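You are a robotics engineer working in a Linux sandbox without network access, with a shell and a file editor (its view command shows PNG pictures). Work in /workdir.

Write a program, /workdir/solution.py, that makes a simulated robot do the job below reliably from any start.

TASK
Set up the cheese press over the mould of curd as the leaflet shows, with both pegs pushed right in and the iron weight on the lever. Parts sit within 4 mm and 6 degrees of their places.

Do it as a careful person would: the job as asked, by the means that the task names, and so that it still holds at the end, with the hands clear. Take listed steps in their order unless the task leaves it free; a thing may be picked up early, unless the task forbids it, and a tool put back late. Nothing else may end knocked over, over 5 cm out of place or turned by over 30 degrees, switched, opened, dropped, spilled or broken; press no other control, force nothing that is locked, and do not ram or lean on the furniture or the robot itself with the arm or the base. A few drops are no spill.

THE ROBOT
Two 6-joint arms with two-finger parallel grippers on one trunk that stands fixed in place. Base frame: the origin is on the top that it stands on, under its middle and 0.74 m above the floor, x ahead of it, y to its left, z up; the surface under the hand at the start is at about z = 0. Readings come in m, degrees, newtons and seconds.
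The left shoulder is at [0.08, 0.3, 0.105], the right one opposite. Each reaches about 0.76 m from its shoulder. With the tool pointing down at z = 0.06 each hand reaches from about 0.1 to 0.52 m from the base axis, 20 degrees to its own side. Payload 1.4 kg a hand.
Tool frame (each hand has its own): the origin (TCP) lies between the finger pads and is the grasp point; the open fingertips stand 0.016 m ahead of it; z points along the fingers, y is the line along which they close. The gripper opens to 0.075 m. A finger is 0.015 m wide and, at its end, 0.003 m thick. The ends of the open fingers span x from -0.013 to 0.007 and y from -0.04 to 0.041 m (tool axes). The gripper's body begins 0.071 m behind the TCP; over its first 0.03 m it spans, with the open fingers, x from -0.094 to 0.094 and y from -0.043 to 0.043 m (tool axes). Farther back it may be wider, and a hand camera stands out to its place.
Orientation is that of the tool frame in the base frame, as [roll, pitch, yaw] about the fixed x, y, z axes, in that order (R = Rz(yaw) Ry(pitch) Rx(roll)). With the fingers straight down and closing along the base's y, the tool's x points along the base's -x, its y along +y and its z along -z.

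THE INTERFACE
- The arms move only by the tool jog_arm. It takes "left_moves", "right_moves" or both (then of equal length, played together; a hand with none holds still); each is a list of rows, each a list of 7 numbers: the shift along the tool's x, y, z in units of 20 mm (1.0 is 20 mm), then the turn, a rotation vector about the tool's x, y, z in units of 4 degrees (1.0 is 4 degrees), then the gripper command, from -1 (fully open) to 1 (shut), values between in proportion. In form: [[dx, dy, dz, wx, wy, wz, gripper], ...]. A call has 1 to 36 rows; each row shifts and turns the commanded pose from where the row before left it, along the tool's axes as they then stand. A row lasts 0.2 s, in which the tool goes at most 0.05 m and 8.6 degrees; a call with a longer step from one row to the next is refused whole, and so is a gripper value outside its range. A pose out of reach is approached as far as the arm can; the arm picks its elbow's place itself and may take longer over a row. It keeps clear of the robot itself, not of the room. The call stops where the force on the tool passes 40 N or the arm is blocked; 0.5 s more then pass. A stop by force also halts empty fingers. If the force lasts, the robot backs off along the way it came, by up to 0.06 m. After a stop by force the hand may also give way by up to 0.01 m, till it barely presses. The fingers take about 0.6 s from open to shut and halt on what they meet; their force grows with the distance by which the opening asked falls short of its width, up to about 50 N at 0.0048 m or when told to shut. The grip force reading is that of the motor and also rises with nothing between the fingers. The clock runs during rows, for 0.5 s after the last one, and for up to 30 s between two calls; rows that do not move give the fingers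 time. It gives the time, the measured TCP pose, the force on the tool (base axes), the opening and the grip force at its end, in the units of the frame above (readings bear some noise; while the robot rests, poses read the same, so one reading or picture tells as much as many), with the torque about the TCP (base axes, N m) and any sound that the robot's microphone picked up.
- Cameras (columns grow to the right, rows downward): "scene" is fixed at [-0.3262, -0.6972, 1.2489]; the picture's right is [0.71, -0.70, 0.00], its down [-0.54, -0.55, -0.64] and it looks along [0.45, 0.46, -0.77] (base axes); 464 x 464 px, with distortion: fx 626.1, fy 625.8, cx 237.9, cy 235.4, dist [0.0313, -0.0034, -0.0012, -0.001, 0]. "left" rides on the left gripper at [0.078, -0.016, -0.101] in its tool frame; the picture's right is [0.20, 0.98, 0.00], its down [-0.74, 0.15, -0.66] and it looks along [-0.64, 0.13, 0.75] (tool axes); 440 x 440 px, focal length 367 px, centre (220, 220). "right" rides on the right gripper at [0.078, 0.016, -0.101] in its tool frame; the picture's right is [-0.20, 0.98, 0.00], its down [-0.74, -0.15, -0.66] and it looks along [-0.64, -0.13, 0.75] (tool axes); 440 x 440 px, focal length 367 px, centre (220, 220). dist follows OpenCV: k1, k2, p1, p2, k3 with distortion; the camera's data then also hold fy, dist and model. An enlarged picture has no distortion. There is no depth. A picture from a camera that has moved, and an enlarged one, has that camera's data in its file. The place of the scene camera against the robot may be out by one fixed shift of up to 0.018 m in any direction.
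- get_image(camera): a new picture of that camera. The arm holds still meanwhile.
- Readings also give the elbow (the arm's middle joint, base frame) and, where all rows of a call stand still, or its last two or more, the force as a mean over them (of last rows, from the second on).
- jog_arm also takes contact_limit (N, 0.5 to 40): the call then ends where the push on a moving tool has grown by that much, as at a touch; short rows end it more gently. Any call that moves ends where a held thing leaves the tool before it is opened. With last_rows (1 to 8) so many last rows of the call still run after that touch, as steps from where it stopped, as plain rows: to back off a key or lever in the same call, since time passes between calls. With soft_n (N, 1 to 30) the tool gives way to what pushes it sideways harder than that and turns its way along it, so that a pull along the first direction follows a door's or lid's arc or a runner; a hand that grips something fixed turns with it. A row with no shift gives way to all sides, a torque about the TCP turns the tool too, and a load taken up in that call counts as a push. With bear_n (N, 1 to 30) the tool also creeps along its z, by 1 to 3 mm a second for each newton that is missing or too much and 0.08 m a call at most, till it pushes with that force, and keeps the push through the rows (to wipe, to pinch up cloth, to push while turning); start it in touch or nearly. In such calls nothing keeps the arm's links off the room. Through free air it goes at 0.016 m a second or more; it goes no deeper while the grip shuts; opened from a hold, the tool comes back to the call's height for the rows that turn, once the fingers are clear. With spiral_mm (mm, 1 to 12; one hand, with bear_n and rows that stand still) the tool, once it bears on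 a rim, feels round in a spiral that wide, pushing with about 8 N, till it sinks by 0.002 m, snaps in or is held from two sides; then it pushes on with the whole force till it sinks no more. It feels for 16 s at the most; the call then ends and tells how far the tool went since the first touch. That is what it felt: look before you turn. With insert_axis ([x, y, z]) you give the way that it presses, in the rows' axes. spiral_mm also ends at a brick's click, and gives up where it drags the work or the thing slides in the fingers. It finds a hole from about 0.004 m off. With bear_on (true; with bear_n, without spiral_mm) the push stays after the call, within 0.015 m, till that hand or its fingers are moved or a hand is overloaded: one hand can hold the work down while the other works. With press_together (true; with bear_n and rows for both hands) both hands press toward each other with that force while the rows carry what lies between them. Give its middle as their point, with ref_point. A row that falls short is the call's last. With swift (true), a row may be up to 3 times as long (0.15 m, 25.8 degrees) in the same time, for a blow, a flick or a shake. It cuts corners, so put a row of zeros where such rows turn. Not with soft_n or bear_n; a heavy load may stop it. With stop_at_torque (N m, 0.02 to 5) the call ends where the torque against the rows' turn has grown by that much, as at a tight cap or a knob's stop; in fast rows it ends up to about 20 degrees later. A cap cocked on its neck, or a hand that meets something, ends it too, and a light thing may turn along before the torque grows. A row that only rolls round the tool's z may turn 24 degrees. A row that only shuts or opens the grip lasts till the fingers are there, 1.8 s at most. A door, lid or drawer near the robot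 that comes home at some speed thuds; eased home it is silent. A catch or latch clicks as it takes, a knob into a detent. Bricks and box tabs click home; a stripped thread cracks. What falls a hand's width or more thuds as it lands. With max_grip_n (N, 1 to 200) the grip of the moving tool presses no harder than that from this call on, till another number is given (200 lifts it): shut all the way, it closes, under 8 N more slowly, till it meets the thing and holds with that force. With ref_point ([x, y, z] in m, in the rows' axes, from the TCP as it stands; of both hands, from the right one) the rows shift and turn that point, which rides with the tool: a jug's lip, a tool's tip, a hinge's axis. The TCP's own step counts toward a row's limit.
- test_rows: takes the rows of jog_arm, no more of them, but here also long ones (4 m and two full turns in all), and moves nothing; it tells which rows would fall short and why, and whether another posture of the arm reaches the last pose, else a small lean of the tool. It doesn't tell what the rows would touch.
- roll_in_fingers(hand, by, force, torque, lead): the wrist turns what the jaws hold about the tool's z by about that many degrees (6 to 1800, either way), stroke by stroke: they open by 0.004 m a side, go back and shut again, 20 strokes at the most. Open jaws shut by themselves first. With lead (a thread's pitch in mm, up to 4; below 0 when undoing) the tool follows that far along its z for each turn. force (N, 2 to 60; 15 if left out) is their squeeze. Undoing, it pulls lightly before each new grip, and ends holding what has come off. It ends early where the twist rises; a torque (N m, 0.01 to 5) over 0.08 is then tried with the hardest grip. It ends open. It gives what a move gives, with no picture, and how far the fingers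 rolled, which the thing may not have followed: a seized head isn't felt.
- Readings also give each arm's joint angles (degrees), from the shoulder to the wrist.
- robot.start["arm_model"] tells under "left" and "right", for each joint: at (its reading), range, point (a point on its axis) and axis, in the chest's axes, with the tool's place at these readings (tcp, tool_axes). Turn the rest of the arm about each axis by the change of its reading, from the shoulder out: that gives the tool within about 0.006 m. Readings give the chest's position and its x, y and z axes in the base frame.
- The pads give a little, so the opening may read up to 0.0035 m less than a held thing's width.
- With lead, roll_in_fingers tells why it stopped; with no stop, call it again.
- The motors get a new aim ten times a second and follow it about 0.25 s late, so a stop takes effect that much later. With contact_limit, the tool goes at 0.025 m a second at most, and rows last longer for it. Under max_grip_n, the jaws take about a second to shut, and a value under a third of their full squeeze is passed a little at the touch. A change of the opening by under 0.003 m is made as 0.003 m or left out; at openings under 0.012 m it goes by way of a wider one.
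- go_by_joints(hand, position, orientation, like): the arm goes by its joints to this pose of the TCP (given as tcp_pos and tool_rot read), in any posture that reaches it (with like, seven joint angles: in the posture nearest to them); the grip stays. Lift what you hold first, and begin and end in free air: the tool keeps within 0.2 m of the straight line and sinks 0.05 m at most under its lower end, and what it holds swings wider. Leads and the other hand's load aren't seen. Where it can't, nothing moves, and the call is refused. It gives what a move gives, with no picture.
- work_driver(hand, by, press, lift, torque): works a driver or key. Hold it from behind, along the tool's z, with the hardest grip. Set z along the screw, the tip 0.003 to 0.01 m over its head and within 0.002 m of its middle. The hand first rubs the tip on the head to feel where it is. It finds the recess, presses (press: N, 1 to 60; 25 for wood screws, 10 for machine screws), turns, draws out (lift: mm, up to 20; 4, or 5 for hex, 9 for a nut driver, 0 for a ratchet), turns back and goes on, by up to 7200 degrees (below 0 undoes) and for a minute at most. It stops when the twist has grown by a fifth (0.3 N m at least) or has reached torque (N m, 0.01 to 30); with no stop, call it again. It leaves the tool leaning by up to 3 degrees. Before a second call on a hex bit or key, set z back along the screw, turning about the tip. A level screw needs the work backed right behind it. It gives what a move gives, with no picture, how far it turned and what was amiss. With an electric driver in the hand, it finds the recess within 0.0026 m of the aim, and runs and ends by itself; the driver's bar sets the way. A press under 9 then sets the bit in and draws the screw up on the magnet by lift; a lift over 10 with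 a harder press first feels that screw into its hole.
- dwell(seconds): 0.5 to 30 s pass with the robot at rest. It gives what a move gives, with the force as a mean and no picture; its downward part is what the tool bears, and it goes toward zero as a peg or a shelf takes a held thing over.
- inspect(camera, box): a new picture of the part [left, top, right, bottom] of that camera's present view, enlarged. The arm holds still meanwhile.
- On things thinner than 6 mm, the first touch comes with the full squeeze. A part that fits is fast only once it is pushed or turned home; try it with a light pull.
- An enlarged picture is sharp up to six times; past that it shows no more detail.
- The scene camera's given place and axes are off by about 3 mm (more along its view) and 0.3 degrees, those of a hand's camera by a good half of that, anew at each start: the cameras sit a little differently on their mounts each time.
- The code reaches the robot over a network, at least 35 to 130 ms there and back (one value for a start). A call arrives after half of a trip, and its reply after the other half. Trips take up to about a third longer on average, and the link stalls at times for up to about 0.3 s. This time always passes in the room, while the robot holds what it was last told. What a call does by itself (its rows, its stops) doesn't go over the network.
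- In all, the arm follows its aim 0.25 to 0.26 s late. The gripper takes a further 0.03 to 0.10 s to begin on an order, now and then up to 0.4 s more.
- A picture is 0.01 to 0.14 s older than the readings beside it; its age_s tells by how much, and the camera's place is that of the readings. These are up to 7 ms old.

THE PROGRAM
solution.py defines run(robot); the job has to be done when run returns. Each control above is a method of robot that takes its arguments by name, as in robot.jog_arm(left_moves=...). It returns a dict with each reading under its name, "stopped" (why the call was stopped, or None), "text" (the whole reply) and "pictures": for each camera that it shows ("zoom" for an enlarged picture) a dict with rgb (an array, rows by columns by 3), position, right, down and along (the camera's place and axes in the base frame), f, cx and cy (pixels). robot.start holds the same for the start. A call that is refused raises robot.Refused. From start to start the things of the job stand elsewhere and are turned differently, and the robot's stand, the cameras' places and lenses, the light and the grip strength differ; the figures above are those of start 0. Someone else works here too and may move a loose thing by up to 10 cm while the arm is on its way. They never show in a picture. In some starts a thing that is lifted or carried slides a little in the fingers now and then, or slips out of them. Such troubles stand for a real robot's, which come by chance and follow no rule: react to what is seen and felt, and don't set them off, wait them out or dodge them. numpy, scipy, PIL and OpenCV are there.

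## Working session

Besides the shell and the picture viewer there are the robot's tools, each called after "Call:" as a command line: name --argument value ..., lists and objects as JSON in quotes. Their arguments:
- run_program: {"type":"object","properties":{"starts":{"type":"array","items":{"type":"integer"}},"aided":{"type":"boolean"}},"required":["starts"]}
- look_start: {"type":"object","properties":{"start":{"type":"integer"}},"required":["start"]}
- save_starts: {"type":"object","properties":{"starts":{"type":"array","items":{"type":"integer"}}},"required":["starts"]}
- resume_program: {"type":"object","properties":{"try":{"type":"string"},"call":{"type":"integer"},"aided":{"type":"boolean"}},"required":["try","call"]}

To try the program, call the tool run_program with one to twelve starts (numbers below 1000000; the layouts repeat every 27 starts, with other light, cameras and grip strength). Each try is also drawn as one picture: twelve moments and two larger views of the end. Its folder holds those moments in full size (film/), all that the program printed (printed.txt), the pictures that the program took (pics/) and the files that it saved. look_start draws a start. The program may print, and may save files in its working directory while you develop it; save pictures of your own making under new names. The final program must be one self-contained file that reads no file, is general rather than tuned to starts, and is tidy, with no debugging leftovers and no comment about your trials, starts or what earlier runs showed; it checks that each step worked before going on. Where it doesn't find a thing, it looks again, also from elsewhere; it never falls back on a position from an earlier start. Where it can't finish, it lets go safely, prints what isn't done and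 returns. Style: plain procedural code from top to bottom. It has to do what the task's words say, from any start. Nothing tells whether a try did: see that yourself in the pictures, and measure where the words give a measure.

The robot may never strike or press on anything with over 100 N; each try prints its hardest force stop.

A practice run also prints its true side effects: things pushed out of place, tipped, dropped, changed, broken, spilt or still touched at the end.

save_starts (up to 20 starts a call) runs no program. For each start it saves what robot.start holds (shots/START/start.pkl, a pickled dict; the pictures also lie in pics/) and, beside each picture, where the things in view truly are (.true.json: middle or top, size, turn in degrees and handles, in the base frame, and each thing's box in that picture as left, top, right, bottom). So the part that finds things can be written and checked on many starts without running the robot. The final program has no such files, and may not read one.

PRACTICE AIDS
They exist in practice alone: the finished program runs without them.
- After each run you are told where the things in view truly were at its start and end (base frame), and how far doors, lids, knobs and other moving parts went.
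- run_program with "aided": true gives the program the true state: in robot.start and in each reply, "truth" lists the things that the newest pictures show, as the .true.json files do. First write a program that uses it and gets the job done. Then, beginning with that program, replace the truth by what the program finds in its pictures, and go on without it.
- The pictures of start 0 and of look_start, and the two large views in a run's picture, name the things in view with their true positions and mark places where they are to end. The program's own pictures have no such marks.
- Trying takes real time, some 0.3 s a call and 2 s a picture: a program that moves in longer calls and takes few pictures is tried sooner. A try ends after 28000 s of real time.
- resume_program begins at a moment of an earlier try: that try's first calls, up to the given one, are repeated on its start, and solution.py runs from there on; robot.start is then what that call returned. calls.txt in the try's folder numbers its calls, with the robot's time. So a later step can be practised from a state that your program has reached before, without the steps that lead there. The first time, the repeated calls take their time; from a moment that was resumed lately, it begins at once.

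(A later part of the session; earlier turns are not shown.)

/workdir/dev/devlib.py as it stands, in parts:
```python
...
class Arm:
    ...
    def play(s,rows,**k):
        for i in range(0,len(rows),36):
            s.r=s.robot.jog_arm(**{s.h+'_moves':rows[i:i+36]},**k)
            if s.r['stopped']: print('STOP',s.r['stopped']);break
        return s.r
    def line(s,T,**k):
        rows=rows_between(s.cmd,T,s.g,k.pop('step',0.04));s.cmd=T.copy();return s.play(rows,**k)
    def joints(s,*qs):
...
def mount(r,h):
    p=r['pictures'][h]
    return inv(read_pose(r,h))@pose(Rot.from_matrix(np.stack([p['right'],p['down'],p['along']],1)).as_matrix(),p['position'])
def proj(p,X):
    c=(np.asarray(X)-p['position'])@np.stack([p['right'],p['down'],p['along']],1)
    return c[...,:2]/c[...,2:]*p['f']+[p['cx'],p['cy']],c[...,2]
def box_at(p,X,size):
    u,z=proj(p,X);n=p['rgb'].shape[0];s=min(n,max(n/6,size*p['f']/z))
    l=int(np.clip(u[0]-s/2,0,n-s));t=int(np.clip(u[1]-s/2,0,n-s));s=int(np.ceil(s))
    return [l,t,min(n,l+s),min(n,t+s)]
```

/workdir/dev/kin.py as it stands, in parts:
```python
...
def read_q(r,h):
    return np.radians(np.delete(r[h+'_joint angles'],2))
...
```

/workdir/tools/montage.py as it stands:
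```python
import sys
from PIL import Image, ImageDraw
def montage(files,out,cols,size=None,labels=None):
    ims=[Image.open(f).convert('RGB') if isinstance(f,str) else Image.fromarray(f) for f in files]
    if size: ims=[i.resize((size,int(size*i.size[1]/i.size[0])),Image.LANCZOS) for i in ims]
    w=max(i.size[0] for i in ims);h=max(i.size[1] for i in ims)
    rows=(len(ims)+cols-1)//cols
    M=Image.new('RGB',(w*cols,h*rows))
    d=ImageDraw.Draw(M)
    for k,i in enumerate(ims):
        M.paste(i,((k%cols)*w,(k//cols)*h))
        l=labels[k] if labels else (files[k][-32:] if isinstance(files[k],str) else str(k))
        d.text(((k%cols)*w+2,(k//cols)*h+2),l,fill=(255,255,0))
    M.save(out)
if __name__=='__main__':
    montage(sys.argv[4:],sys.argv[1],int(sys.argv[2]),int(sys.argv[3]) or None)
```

View /workdir/v/a.png

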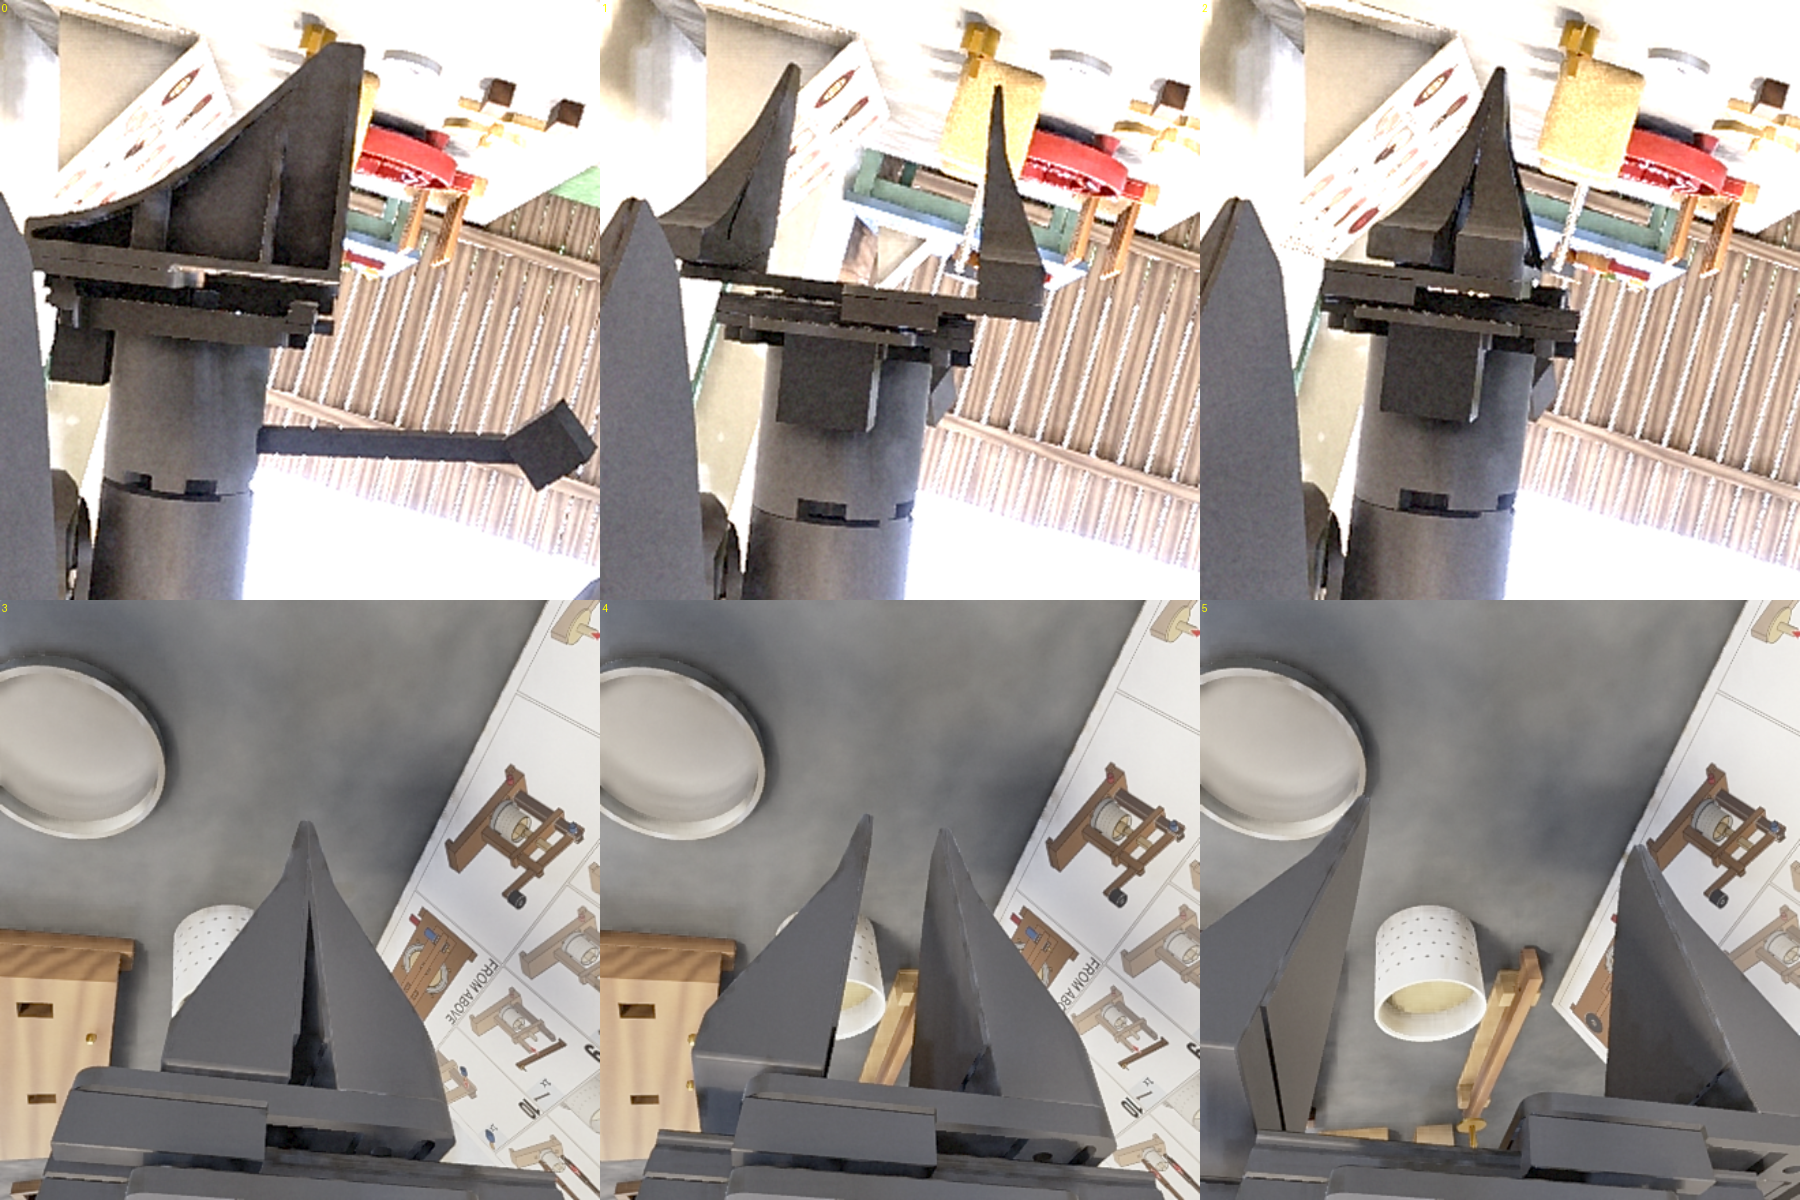

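```bash
cd /workdir; mkdir -p src; cat > src/p1_geometry.py <<'E'
import itertools

import cv2
import numpy as np
from scipy import ndimage
from scipy.spatial.transform import Rotation

MM = 0.001
DEG = np.pi / 180
UP = np.array([0.0, 0.0, 1.0])
HANDS = ("left", "right")


# ---------------------------------------------------------------- poses

def pose(turn=np.eye(3), place=(0, 0, 0)):
    T = np.eye(4)
    T[:3, :3], T[:3, 3] = turn, place
    return T


def shift(x=0.0, y=0.0, z=0.0):
    return pose(place=(x, y, z))


def spin(axis, angle):
    """Turns about axis 0, 1 or 2, for one angle or an array of them."""
    i, j = (axis + 1) % 3, (axis + 2) % 3
    T = np.zeros(np.shape(angle) + (4, 4))
    T[..., axis, axis] = T[..., 3, 3] = 1
    T[..., i, i] = T[..., j, j] = np.cos(angle)
    T[..., j, i] = np.sin(angle)
    T[..., i, j] = -T[..., j, i]
    return T


def inverse(T):
    return pose(T[:3, :3].T, -T[:3, :3].T @ T[:3, 3])


def apply(T, points):
    return np.asarray(points) @ T[:3, :3].T + T[:3, 3]


def unit(v):
    v = np.asarray(v, float)
    return v / np.maximum(np.linalg.norm(v, axis=-1, keepdims=True), 1e-12)


def axes(z, y, place=(0, 0, 0)):
    """The frame with this z axis and its y axis nearest to the given one."""
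    z = unit(z)
    y = unit(y - z * np.dot(y, z))
    return pose(np.stack([np.cross(y, z), y, z], 1), place)


def from_twist(t):
    return pose(Rotation.from_rotvec(t[3:]).as_matrix(), t[:3])


def to_twist(T):
    return np.r_[T[:3, 3], Rotation.from_matrix(T[:3, :3]).as_rotvec()]


def adjoint(T):
    A = np.kron(np.eye(2), T[:3, :3])
    A[:3, 3:] = np.cross(T[:3, 3], T[:3, :3].T).T
    return A


def gap(A, B):
    """The distance and the angle between two poses."""
    t = to_twist(inverse(A) @ B)
    return np.linalg.norm(t[:3]), np.linalg.norm(t[3:])


def between(A, B, share):
    return A @ from_twist(share * to_twist(inverse(A) @ B))


# ---------------------------------------------------------------- the arms

SIDE = {"left": 1.0, "right": -1.0}
UPPER_ARM, FOREARM, WRIST = 0.264, 0.25225, 0.074
CRANK = 13.76 * DEG
TOOL = np.array([0.044, 0.0, 0.1663])
LOW = np.array([-148, -88, 24, -88, 2, -118]) * DEG
HIGH = np.array([173, 118, 175, 88, 178, 118]) * DEG
OPEN = 0.075


def shoulder(hand):
    return np.array([0.06, 0.3 * SIDE[hand], 0.105])


def links(hand, q):
    """The frames of the six links and of the tool, for one posture or many."""
    s = SIDE[hand]
    q = np.moveaxis(np.asarray(q), -1, 0)
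    steps = (shift(*shoulder(hand)) @ spin(2, -s * q[0]),
             shift(x=0.02) @ spin(1, q[1]),
             shift(z=UPPER_ARM) @ spin(1, q[2]),
             shift(-FOREARM * np.sin(CRANK), 0, FOREARM * np.cos(CRANK)) @ spin(1, q[3]),
             shift(z=WRIST) @ spin(0, -s * (q[4] - np.pi / 2)),
             spin(2, -s * q[5]),
             shift(*TOOL))
    return list(itertools.accumulate(steps, np.matmul))


def tool_pose(hand, q):
    return links(hand, q)[-1]


def joints_for(hand, T):
    """Joint angles for one tool pose or many; NaN where it is out of reach."""
    s = SIDE[hand]
    x, y, z = np.moveaxis(T[..., :3, 3] - T[..., :3, :3] @ TOOL - shoulder(hand), -1, 0)
    bearing = np.arctan2(y, x)
    L = spin(2, -bearing) @ T
    pitch = (np.arctan2(L[..., 0, 2], L[..., 2, 2]) + 1.0) % (2 * np.pi) - 1.0
    L = spin(1, -pitch) @ L
    swing = np.arctan2(-L[..., 1, 2], L[..., 2, 2])
    L = spin(0, -swing) @ L
    roll = np.arctan2(L[..., 1, 0], L[..., 0, 0])
    out = np.hypot(x, y) - 0.02 - WRIST * np.sin(pitch)
    up = z - WRIST * np.cos(pitch)
    c = (out ** 2 + up ** 2 - UPPER_ARM ** 2 - FOREARM ** 2) / (2 * UPPER_ARM * FOREARM)
    bend = np.arccos(np.where((abs(c) <= 1) & (np.hypot(x, y) > 0.05), c, np.nan))
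    lean = np.arctan2(out, up) - np.arctan2(FOREARM * np.sin(bend), UPPER_ARM + FOREARM * c)
    elbow = bend + CRANK
    return np.stack([-s * bearing, lean, elbow, pitch - lean - elbow,
                     np.pi / 2 - s * swing, -s * roll], -1)


def joint_room(q):
    """How far the joints are from their nearest end."""
    return np.nan_to_num(np.minimum(q - LOW, HIGH - q).min(-1), nan=-1.0)


# ---------------------------------------------------------------- convex solids

def loft(rings, stuff=None, cuts=(), at=np.eye(4), smooth=False):
    """A convex solid through a stack of outlines, less the solids in cuts."""
    V = apply(at, np.array(rings, float) * MM)
    nxt = np.roll(V, -1, 1)
    sides = unit(np.cross(nxt[1:] - V[:-1], V[1:] - nxt[:-1]))
    caps = unit(np.cross(V[[0, -1]], nxt[[0, -1]]).sum(1)) * [[-1], [1]]
    normals = np.vstack([sides.reshape(-1, 3), caps])
    anchors = np.vstack([V[:-1].reshape(-1, 3), V[[0, -1], 0]])
    faces = np.concatenate([np.broadcast_to(caps[0], V[:1].shape), sides,
                            np.broadcast_to(caps[1], V[:1].shape)])
    around = np.stack([V, nxt, faces[:-1], faces[1:]], 2).reshape(-1, 4, 3)
    along = np.stack([V[:-1], V[1:], np.roll(sides, 1, 1), sides], 2).reshape(-1, 4, 3)
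    corners = V.reshape(-1, 3)
    low, high = corners.min(0), corners.max(0)
    return {"normals": normals, "offsets": (normals * anchors).sum(1), "stuff": stuff,
            "edges": np.vstack([around, along]), "cuts": cuts, "corners": corners,
            "middle": (low + high) / 2, "half": (high - low) / 2,
            "round": smooth and abs(at[2, 2]) > 0.99}


def block(x, y, levels, *rest, **more):
    """A stack of rectangles (z, length, width) about (x, y); all in mm."""
    signs = ((-1, -1), (1, -1), (1, 1), (-1, 1))
    return loft([[(x + i * a / 2, y + j * b / 2, z) for i, j in signs] for z, a, b in levels],
                *rest, **more)


def box(x, y, z0, z1, length, width, *rest, **more):
    return block(x, y, [(z0, length, width), (z1, length, width)], *rest, **more)


def lathe(x, y, levels, *rest, **more):
    """A stack of circles (z, diameter) about (x, y); all in mm."""
    count = 40 if levels[0][1] > 40 else 16
    turn = np.arange(count) * 2 * np.pi / count
    scale = 1 / (1 + np.cos(np.pi / count))
    return loft([[(x + d * scale * np.cos(a), y + d * scale * np.sin(a), z) for a in turn]
                 for z, d in levels], *rest, smooth=True, **more)


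def bore(x, z, length, diameter):
    """A round hole along y."""
    return lathe(0, 0, [(-length / 2, diameter), (length / 2, diameter)],
                 at=shift(x * MM, 0, z * MM) @ spin(0, -np.pi / 2))


def crossing(solid, origin, rays):
    """Where rays from one origin enter and leave a convex solid."""
    slope = rays @ solid["normals"].T
    slope[abs(slope) < 1e-12] = 1e-12
    t = (solid["offsets"] - solid["normals"] @ origin) / slope
    return np.where(slope < 0, t, -np.inf).max(1), np.where(slope > 0, t, np.inf).min(1)


def first_hit(solid, origin, rays):
    enter, leave = crossing(solid, origin, rays)
    for cut in solid["cuts"]:
        a, b = crossing(cut, origin, rays)
        enter = np.where((a < enter + 1e-5) & (b > enter), b, enter)
    return np.where((enter < leave - 1e-5) & (leave > 0), np.maximum(enter, 0), np.inf)
E
cat > src/p2_shapes.py <<'E'
#DEV{
D = dict(
 bL=340,bW=110,bz0=16,bz1=46,fx=160,fL=20,fW=132,m1=-135,m2=15,mL=22,mW=22,sx=40,sy=40,sc=-60,sd=8,sh=53,hz=31,hd=9,
 tL=20,tW=20,tz=28,tc=2,pL=30,pW=36,pz=150,nL=24,nW=30,sz1=206,sz2=196,slot=12,cz=232,ptop=238,cL=16,cW=4,cy=10,uz=222,lz=13,
 rL=204,rW=48,rH=16,rx=75,rhL=26,rhW=32,rm=20,
 aW=18,aH=86,ac=4,at=12,
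 lx0=-156.5,lx1=150,lW=10,lz0=12,lz1=32,lugL=10,lugz=0,lhx=-132,lhz=22,px=139,pd=35,pz1=36,spd=7,spz=56,sptop=63,ftL=10,ftx=145,ftz=0,
 hL=22,hD=18,shD=8,L1=82,L2=40,tip=8,tipD=2,
 dD=104,dH=18,dI=98,dz=2,oD=83,oH=72,oI=76,oz=48,fD=73,fH=12,kD=26,kH=38,wD=50,wH=33,wI=10,
 kL=160,kW=44,kZ=36,kx=55,kh=20,kx1=0,kx2=-55,kh1=22,
 gL=100,gW=90,gZ=44,gx=30,
 cL2=260,cW2=34,cZ=6,cx=120,cbL=18,cbZ=26,
 eW=420,eH=265,eD=193,
)
#DEV}
def make_shapes(d):
    d = type("D", (), d)
    def post(stuff, slot_z, drilled):
        low = [bore(0, d.lz, d.tW, d.hd)] if drilled else []
        high = [bore(0, d.uz, d.nW, d.hd)] if drilled else []
        tw = (d.nW - d.slot) / 2
        def tine(s):
            y0, y1 = sorted((s * d.slot / 2, s * d.nW / 2))
            t0, t1 = s * d.cy - d.cW / 2, s * d.cy + d.cW / 2
            ring = lambda z, L, a, b: [(-L / 2, a, z), (L / 2, a, z), (L / 2, b, z), (-L / 2, b, z)]
            return loft([ring(slot_z, d.nL, y0, y1), ring(d.cz, d.nL, y0, y1), ring(d.ptop, d.cL, t0, t1)], stuff, high)
        return [block(0, 0, [(0, d.tL - 2 * d.tc, d.tW - 2 * d.tc), (d.tc*1.5, d.tL, d.tW), (d.tz, d.tL, d.tW)], stuff, low),
                box(0, 0, d.tz, d.pz, d.pL, d.pW, stuff), box(0, 0, d.pz, slot_z, d.nL, d.nW, stuff), tine(1), tine(-1)]
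    def peg(stuff, length):
        return [lathe(0, 0, [(-d.hL, d.hD), (0, d.hD)], stuff),
                lathe(0, 0, [(0, d.shD), (length - d.tip, d.shD), (length, d.tipD)], "brass")]
    return {
        "base": [box(0, 0, d.bz0, d.bz1, d.bL, d.bW, "wood",
                     [box(d.m1, 0, d.bz0, d.bz1, d.mL, d.mW), box(d.m2, 0, d.bz0, d.bz1, d.mL, d.mW), bore(d.m1, d.hz, d.bW, d.hd)])]
                + [box(s * d.fx, 0, 0, d.bz0, d.fL, d.fW, "wood") for s in (-1, 1)]
                + [lathe(d.sc + i * d.sx, j * d.sy, [(d.bz1, d.sd), (d.sh - 3, d.sd), (d.sh, d.sd / 2)], "brass") for i in (-1, 1) for j in (-1, 1)],
        "drilled post": post("dark", d.sz1, True),
        "plain post": post("wood", d.sz2, False),
        "rail": [box(0, 0, 0, d.rH, d.rL, d.rW, "wood", [box(s * d.rx, 0, 0, d.rH, d.rhL, d.rhW) for s in (-1, 1)] + [box(0, 0, 0, d.rH, d.rm, d.rm)])],
        "ram": [block(0, 0, [(0, d.at, d.at), (d.ac, d.aW, d.aW), (d.aH - d.ac, d.aW, d.aW), (d.aH, d.at, d.at)], "pale")],
        "lever": [box((d.lx0 + d.lx1) / 2, 0, d.lz0, d.lz1, d.lx1 - d.lx0, d.lW, "wood", [bore(d.lhx, d.lhz, d.lW, d.hd)]),
                  box(d.lx0 + d.lugL / 2, 0, d.lugz, d.lz0, d.lugL, d.lW, "wood"),
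                  lathe(d.px, 0, [(d.lz1, d.pd), (d.pz1, d.pd)], "brass"),
                  lathe(d.px, 0, [(d.pz1, d.spd), (d.spz, d.spd), (d.sptop, 2)], "brass")],
        "long peg": peg("red", d.L1), "short peg": peg("blue", d.L2),
        "dish": [lathe(0, 0, [(0, d.dD), (d.dH, d.dD)], "steel", [lathe(0, 0, [(d.dz, d.dI), (d.dH, d.dI)])])],
        "mould": [lathe(0, 0, [(0, d.oD), (d.oH, d.oD)], "white", [lathe(0, 0, [(d.oz, d.oI), (d.oH, d.oI)])])],
        "follower": [lathe(0, 0, [(0, d.fD), (d.fH, d.fD)], "pale"), lathe(0, 0, [(d.fH, d.kD), (d.kH, d.kD)], "pale")],
        "weight": [lathe(0, 0, [(0, d.wD), (d.wH, d.wD)], "iron", [lathe(0, 0, [(0, d.wI), (d.wH, d.wI)])])],
        "rack": [box(0, 0, 0, d.kZ, d.kL, d.kW, "pale", [box(d.kx, 0, 4, d.kZ, d.kh, d.kh), box(d.kx1, 0, 4, d.kZ, d.kh1, d.kh1), box(d.kx2, 0, 4, d.kZ, d.kh1, d.kh1)])],
        "peg block": [box(0, 0, 0, d.gZ, d.gL, d.gW, "pale")],
        "cradle": [box(0, 0, 0, d.cZ, d.cL2, d.cW2, "pale")] + [box(s * d.cx, j * (d.cW2 + 11) / 4, d.cZ, d.cbZ, d.cbL, (d.cW2 - 11) / 2, "pale") for s in (-1, 1) for j in (-1, 1)],
        "leaflet": [block(0, 0, [(0, d.eW, d.eD), (d.eH, d.eW, 2)], "paper")],
    }


SHAPES = make_shapes(D)
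E
cat > src/p3_paths.py <<'E'
# ---------------------------------------------------------------- keeping clear

def row_of_balls(a, b, count):
    return np.linspace(a, b, count) * MM


FINGER_BALLS = np.array([(0, 1.5, 12, 4), (2, 3, 2, 5), (-9, 3, 1, 5), (1, 4, -10, 6),
                         (-12, 4, -11, 7), (-23, 4, -13, 6), (-1, 6, -24, 8), (-18, 6, -25, 9),
                         (-36, 6, -27, 8), (-4, 10, -42, 12), (-28, 10, -42, 12),
                         (-52, 10, -44, 12), (-4, 11, -60, 13), (-30, 11, -60, 13),
                         (-58, 11, -58, 13), (-82, 11, -58, 14)]) * MM
LINK_BALLS = {1: row_of_balls((0, 0, 40, 45), (0, 0, 264, 50), 6),
              2: row_of_balls((-55, 0, 10, 45), (-60, 0, 245, 42), 7),
              3: np.array([(-40, 0, 35, 42), (-62, 0, 74, 40), (0, 0, 45, 38)]) * MM}


def hand_balls(hand, opening):
    """Balls (x, y, z, radius) that fill the gripper, in the tool's frame."""
    finger = FINGER_BALLS + [0, opening / 2, 0, 0]
    body = [(x, y, -70, 15) for x in (-80, -56, -32, -8) for y in (-30, 0, 30)]
    camera = [(85, -17 * SIDE[hand], -109, 20), (-84, 0, -92, 16)]
    return np.vstack([finger, finger * [1, -1, 1, 1], np.array(body + camera) * MM,
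                      row_of_balls((-44, 0, -95, 32), (-44, 0, -170, 34), 4),
                      row_of_balls((0, -6 * SIDE[hand], -112, 10),
                                   (60, -14 * SIDE[hand], -112, 10), 4)])


def part_balls(name):
    balls = []
    for solid in SHAPES[name]:
        half = solid["half"]
        radius = min(half.min(), 0.012) if not solid["round"] else min(half.min(), 0.018)
        radius = max(radius, 0.004)
        grid = np.array(list(itertools.product(*[
            np.linspace(-h, h, int(np.ceil(h / radius / 0.9)) + 1)
            for h in np.maximum(half - radius, 0)])))
        if solid["round"] and half[0] > radius:
            reach = np.maximum(np.hypot(grid[:, 0], grid[:, 1]), half[0] - radius)
            grid[:, :2] *= ((half[0] - radius) / reach)[:, None]
        balls.append(np.c_[grid + solid["middle"], np.full(len(grid), radius)])
    return np.vstack(balls)


def placed(frames, balls):
    centres = balls[:, :3] @ np.swapaxes(frames[..., :3, :3], -1, -2) + frames[..., None, :3, 3]
    return np.concatenate([centres, np.broadcast_to(balls[:, 3:], centres[..., :1].shape)], -1)


def arm_balls(hand, q):
    frames = links(hand, q)
    return np.concatenate([placed(frames[k], LINK_BALLS[k]) for k in LINK_BALLS], -2)


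TRUNK_BALLS = np.vstack([row_of_balls((0, 0, 30, 60), (-150, 0, 520, 40), 9),
                         row_of_balls((-150, 0, 580, 40), (-100, 0, 800, 80), 4)]
                        + [row_of_balls((60, y, 20, 52), (70, y, 105, 52), 3) for y in (-300, 300)])


def obstacles(things):
    """Boxes and upright cylinders round the solids of the (name, pose) pairs."""
    frames, halves, rounds = [], [], []
    for name, T in things:
        for solid in OUTLINES.get(name, SHAPES[name]):
            frames.append(inverse(T @ shift(*solid["middle"]))[:3])
            halves.append(solid["half"])
            rounds.append(solid["round"])
    return np.array(frames).reshape(-1, 3, 4), np.array(halves).reshape(-1, 3), np.array(rounds, bool)


def room_to_things(balls, boxes):
    """The least distance from each set of balls to the obstacles, up to 0.1 m."""
    frames, halves, rounds = boxes
    least = np.full(len(balls), 0.1)
    low = (balls[..., :3] - balls[..., 3:]).min(1)
    high = (balls[..., :3] + balls[..., 3:]).max(1)
    for frame, half, is_round in zip(frames, halves, rounds):
        middle, extent = -frame[:, :3].T @ frame[:, 3], abs(frame[:, :3].T) @ half
        apart = np.maximum(low - middle - extent, middle - extent - high).max(1)
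        near = apart < np.minimum(least, 0.06)
        if near.any():
            p = abs(balls[near, :, :3] @ frame[:, :3].T + frame[:, 3])
            if is_round:
                p[..., 0], p[..., 1] = np.hypot(p[..., 0], p[..., 1]), 0
            p = np.maximum(p - half, 0)
            distance = np.sqrt(np.einsum("ijk,ijk->ij", p, p)) - balls[near, :, 3]
            least[near] = np.minimum(least[near], distance.min(1))
    return least


def room_between(a, b):
    """The least distance between two sets of balls."""
    square = ((a[..., :3] ** 2).sum(-1)[..., None] + (b[..., :3] ** 2).sum(-1)[..., None, :]
              - 2 * a[..., :3] @ np.swapaxes(b[..., :3], -1, -2))
    return (np.sqrt(abs(square)) - a[..., 3:] - b[..., None, :, 3]).min((-1, -2))


def room(space, q):
    """The free distance round the arm, its hand and its load, for many postures."""
    hand = space["hand"]
    q = np.nan_to_num(q)
    arm = arm_balls(hand, q)
    moving = placed(space["true pose"](q), space["balls"])
    robot = np.minimum.reduce([room_between(moving, space["robot"]),
                               room_between(arm[:, 2:], space["robot"]),
                               room_between(moving, arm[:, :9]) + 0.01]) - 0.01
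    floor = (moving[..., 2] - moving[..., 3]).min(1) + space["floor slack"]
    wall = WALL - (moving[..., 0] + moving[..., 3]).max(1)
    arm_floor = (arm[:, 2:, 2] - arm[:, 2:, 3]).min(1)
    return np.minimum.reduce([room_to_things(moving, space["boxes"]), robot, floor, wall, arm_floor,
                              room_to_things(arm, space["boxes"]) - 0.005])


WALL = 0.73
LEVERS = np.array([0.5, 0.5, 0.4, 0.3, 0.25, 0.15])


def fine_steps(a, b, step):
    count = int(np.linalg.norm((b - a) * LEVERS) / step) + 2
    return np.linspace(a, b, count)


def find_path(space, start, goal, rng, wanted=0.03):
    """A list of postures from start to goal that keeps clear, or None."""
    ends = np.array([start, goal])
    at_ends = room(space, ends)

    def passable(a, b):
        q = fine_steps(a, b, 0.018)
        away = np.linalg.norm((q[:, None] - ends) * LEVERS, axis=2)
        need = np.minimum(wanted, (at_ends - 0.002 + 0.2 * away).min(1))
        T = tool_pose(space["hand"], q)
        good = abs(np.nan_to_num(joints_for(space["hand"], T), nan=9) - q).max(1) < 0.01
        if space["upright"] is not None:
            good &= (T[:, :3, :3] @ space["upright"])[:, 2] > np.cos(space["lean"])
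        return good.all() and (room(space, q) >= need).all()

    path = [start, goal] if passable(start, goal) else None
    trees = [[(start, None)], [(goal, None)]]
    for attempt in range(0 if path else 600):
        if attempt % 3 == 2:
            sample = rng.uniform(LOW, HIGH) * [0.7, 0.8, 1, 1, 1, 1]
        else:
            tree = trees[rng.integers(2)]
            q = tree[rng.integers(len(tree))][0]
            sample = q + rng.uniform(0, 1) * (ends[rng.integers(2)] - q) + rng.normal(0, 0.25, 6)
            T = shift(z=rng.uniform(0, 0.2)) @ tool_pose(space["hand"], sample)
            sample[1] -= 0.3
            sample = np.where(np.isnan(joints_for(space["hand"], T)).any(), sample,
                              joints_for(space["hand"], T))
        sample = np.clip(sample, LOW + 0.06, HIGH - 0.06)
        if room(space, sample[None])[0] < wanted / 2:
            continue
        joined = []
        for tree in trees:
            nodes = np.array([node for node, _ in tree])
            for k in np.argsort(np.linalg.norm((nodes - sample) * LEVERS, axis=1))[:2]:
                if passable(nodes[k], sample):
                    tree.append((sample, tree[k]))
                    joined.append(tree[-1])
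                    break
        if len(joined) == 2:
            halves = [[], []]
            for half, node in zip(halves, joined):
                while node:
                    half.append(node[0])
                    node = node[1]
            path = halves[0][::-1] + halves[1][1:]
            break
    for _ in range(15 if path and len(path) > 2 else 0):
        i, j = sorted(rng.choice(len(path) - 1, 2, replace=False))
        a, b = (path[k] + rng.uniform() * (path[k + 1] - path[k]) for k in (i, j))
        if passable(a, b):
            path = path[:i + 1] + [a, b] + path[j + 1:]
    return path


OUTLINES = {"leaflet": [box(0, 0, 53 * k, 53 * k + 53, 420, 193 - 38 * k) for k in range(5)]}
E
cat > tools/build.py <<'E'
import sys,glob,re
def build(files,final=False):
    s='\n\n'.join(open(f).read() for f in files)
    if final:
        s=re.sub(r'[ ]*#DEV\{.*?#DEV\}\n','',s,flags=re.S)
        s=''.join(l for l in s.splitlines(True) if '# DEV' not in l)
        s=re.sub(r'\n{4,}','\n\n\n',s).rstrip()+'\n'
    return s
if __name__=='__main__':
    parts=sorted(glob.glob('/workdir/src/p*.py'))
    open('/workdir/dev/core.py','w').write(build(parts))
    if 'final' in sys.argv: open('/workdir/solution.py','w').write(build(parts,True))
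    elif 'dev' in sys.argv: open('/workdir/solution.py','w').write(build(parts))
E
python3 tools/build.py
cat > dev/truth.py <<'E'
from core import *
NAMES={'cheese press base':'base','whey dish':'dish','cheese mould':'mould','round follower':'follower','drilled post':'drilled post','plain post':'plain post','guide rail':'rail','square ram':'ram','press lever':'lever','iron weight':'weight','long peg':'long peg','short peg':'short peg','leaflet':'leaflet'}
def bbox(n):
    C=np.vstack([s['corners'] for s in SHAPES[n]]);return (C.min(0)+C.max(0))/2
def true_poses(things,fixtures=True):
    P={}
    for t in things:
        n=NAMES.get(t['name'])
        if not n: continue
        R=spin(2,t['yaw']*DEG)
        if 'peg' in n: R=R@spin(0,-t['tilt']*DEG)
        elif t['tilt']>45: R=R@spin(1,t['tilt']*DEG)
        P[n]=shift(*t['centre'])@R@shift(*-bbox(n))
        if t['foot_top_z'][0]==0 and t['tilt']==0: P[n][2,3]=0
    if fixtures:
        c=None
        for t in things:
            if t['name']=='square ram': c=np.array(t['centre'])
        if c is None:
            for t in things:
                if t['name']=='short peg': c=np.array(t['centre'])+[.147,-.09,0]
        if c is not None:
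            Z=spin(2,-np.pi/2)
            P['rack']=shift(c[0],c[1]+D['kx']*MM,0)@Z
            P['peg block']=shift(c[0]-.111,c[1]+.12,0)@Z
            P['cradle']=shift(c[0]+.03,c[1]+.4,0)@Z
    return P
E
cat > /tmp/t.py <<'E'
import sys;sys.path.insert(0,'/workdir/dev');sys.path.insert(0,'/workdir/tools')
from truth import *
from devlib import proj,read_q
import pickle,json,time
from montage import montage
ims=[]
for s in (3,19,15):
    d=pickle.load(open(f'shots/{s}/start.pkl','rb'));p=d['pictures']['scene'];im=cv2.resize(p['rgb'],None,fx=1.35,fy=1.35,interpolation=cv2.INTER_CUBIC)
    B=[TRUNK_BALLS]
    for h in HANDS:
        q=read_q(d,h);B+=[arm_balls(h,q),placed(tool_pose(h,q),hand_balls(h,OPEN))]
    for b in np.vstack(B):
        u,z=proj(p,b[:3]);cv2.circle(im,tuple(int(x) for x in u*1.35),int(b[3]*p['f']/z*1.35),(255,0,0),1)
    P=true_poses(json.load(open(f'shots/{s}/pics/000_scene.true.json'))['things'])
    for n,T in P.items():
        for so in SHAPES[n]:
            for e in so['edges']:
                u,z=proj(p,apply(T,e[:2]));cv2.line(im,*[tuple(int(x) for x in v*1.35) for v in u],(0,255,0),1)
    ims.append(im)
montage(ims,'v/a.png',3)
E
python3 /tmp/t.py
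```

```text
(no output)
```

View /workdir/v/a.png

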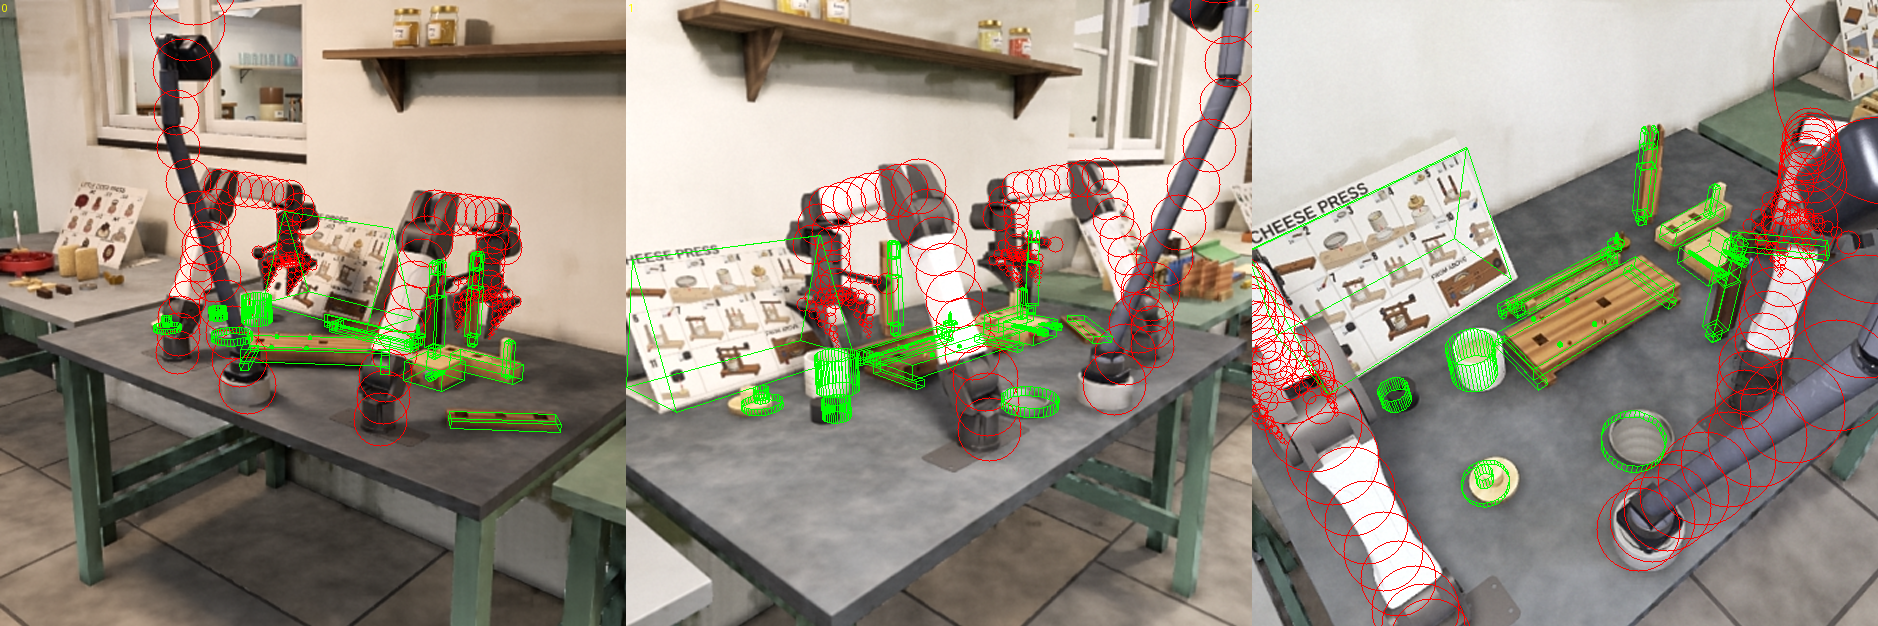

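```bash
cd /workdir; cat > solution.py <<'E'
import sys
sys.path.insert(0,'/workdir/dev')
from truth import *
import devlib as dl, pickle, time
def run(robot):
    P=true_poses(robot.start['truth']);print(list(P))
    A={h:dl.Arm(robot,h) for h in HANDS};M={h:dl.mount(robot.start,h) for h in HANDS}
    Q={h:dl.read_q(robot.start,h) for h in HANDS};rng=np.random.default_rng(0)
    boxes=obstacles(P.items());out=[]
    def space(h):
        o=HANDS[h=='left']
        return {'hand':h,'true pose':lambda q:tool_pose(h,q),'balls':hand_balls(h,OPEN),'boxes':boxes,'floor slack':0,'upright':None,
          'robot':np.vstack([TRUNK_BALLS[np.hypot(TRUNK_BALLS[:,0]-.06,TRUNK_BALLS[:,1]-.3*SIDE[h])>.05],arm_balls(o,Q[o]),placed(tool_pose(o,Q[o]),hand_balls(o,OPEN))])}
    def go(h,q):
        t=time.time();path=find_path(space(h),Q[h],q,rng,0.045)
        if path is None: print('no path');return False
        r=A[h].joints(*path[1:]);Q[h]=q;r=A[h].play([[0,0,0,0,0,0,-1]]*2)
        print(h,len(path),round(time.time()-t,1),np.degrees(q),np.degrees(dl.read_q(r,h)-q));return True
    park={h:np.radians([-20,-35,95,45,90,0]) for h in HANDS}
    for h in HANDS: go(h,park[h])
    def views(h,X,d0,d1,n,wide=False):
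        N=6000;d=unit(rng.normal(0,1,(N,3)));d[:,2]=-abs(d[:,2])+0.1;d=unit(d);dist=rng.uniform(d0,d1,N)
        C=np.array([axes(a,b,X-a*s) for a,b,s in zip(d,rng.normal(0,1,(N,3)),dist)])@spin(0,-(0.2 if not wide else 0.25))
        q=joints_for(h,C@inverse(M[h]));ok=joint_room(q)>0.1;q=q[ok];d=d[ok];dist=dist[ok]
        ok=room(space(h),q)>0.05;q=q[ok];d=d[ok];dist=dist[ok]
        if not len(q): return []
        ok=np.ones(len(q),bool)
        for nm,T in P.items():
            for s in SHAPES[nm]:
                Ti=inverse(T);t=first_hit(s,apply(Ti,X),-d@Ti[:3,:3].T);a,b=crossing(s,apply(Ti,X),-d@Ti[:3,:3].T)
                ok&=~(np.isfinite(t)&(t>0.04)&(t<dist))
        q=q[ok];d=d[ok];dist=dist[ok]
        if not len(q): return []
        F=np.c_[d,q*(0.5 if wide else 0)];sel=[int(np.argmin(dist))]
        while len(sel)<n: sel.append(int(np.argmax(np.linalg.norm(F[:,None]-F[sel],axis=2).min(1))))
        return list(q[sel])
    jobs={22:[('base',(0,0,.03),.3,.5,14,.5),('base',(-.12,0,.04),.2,.3,3,.16),('drilled post',(0,0,.12),.3,.42,3,.3),('drilled post',(0,0,.21),.16,.25,4,.09),('drilled post',(0,0,.02),.16,.28,4,.08),('plain post',(0,0,.12),.3,.42,2,.3),('plain post',(0,0,.21),.16,.25,3,.09),('plain post',(0,0,.02),.16,.28,2,.08),('rail',(0,0,.01),.25,.35,4,.25),('lever',(0,0,.03),.35,.45,3,.38),('lever',(-.135,0,.02),.16,.28,4,.09),('lever',(.135,0,.03),.16,.28,4,.1),('peg block',(0,0,.03),.22,.3,4,.19),('rack',(0,0,.04),.25,.35,3,.24),('ram',(0,0,.07),.16,.25,2,.08),('mould',(0,0,.04),.18,.3,3,.14),('dish',(0,0,.01),.18,.3,3,.15),('follower',(0,0,.02),.18,.3,3,.11),('weight',(0,0,.02),.18,.3,3,.1)]}[22]
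    if P['base'][1,3]<0.2: jobs=[('base',(0,0,.03),.3,.5,22,.5)]
    for h in HANDS:
        for n,x,d0,d1,cnt,size in jobs:
            if n not in P: continue
            X=apply(P[n],x)
            if size<.5 and (h=='left')!=(X[1]>0.1): continue
            for q in views(h,X,d0,d1,cnt,size>=.5):
                if not go(h,q): continue
                p=robot.inspect(camera=h,box=[0,0,440,440])['pictures']['zoom'];z=None
                if size<.3: z=robot.inspect(camera=h,box=dl.box_at(p,X,size*1.15))['pictures']['zoom']
                out.append((n,h,dict(A[h].r),Q[h],p,z))
        go(h,park[h])
    pickle.dump((robot.start,out),open('survey.pkl','wb'))
E
```

```text
(no output)
```

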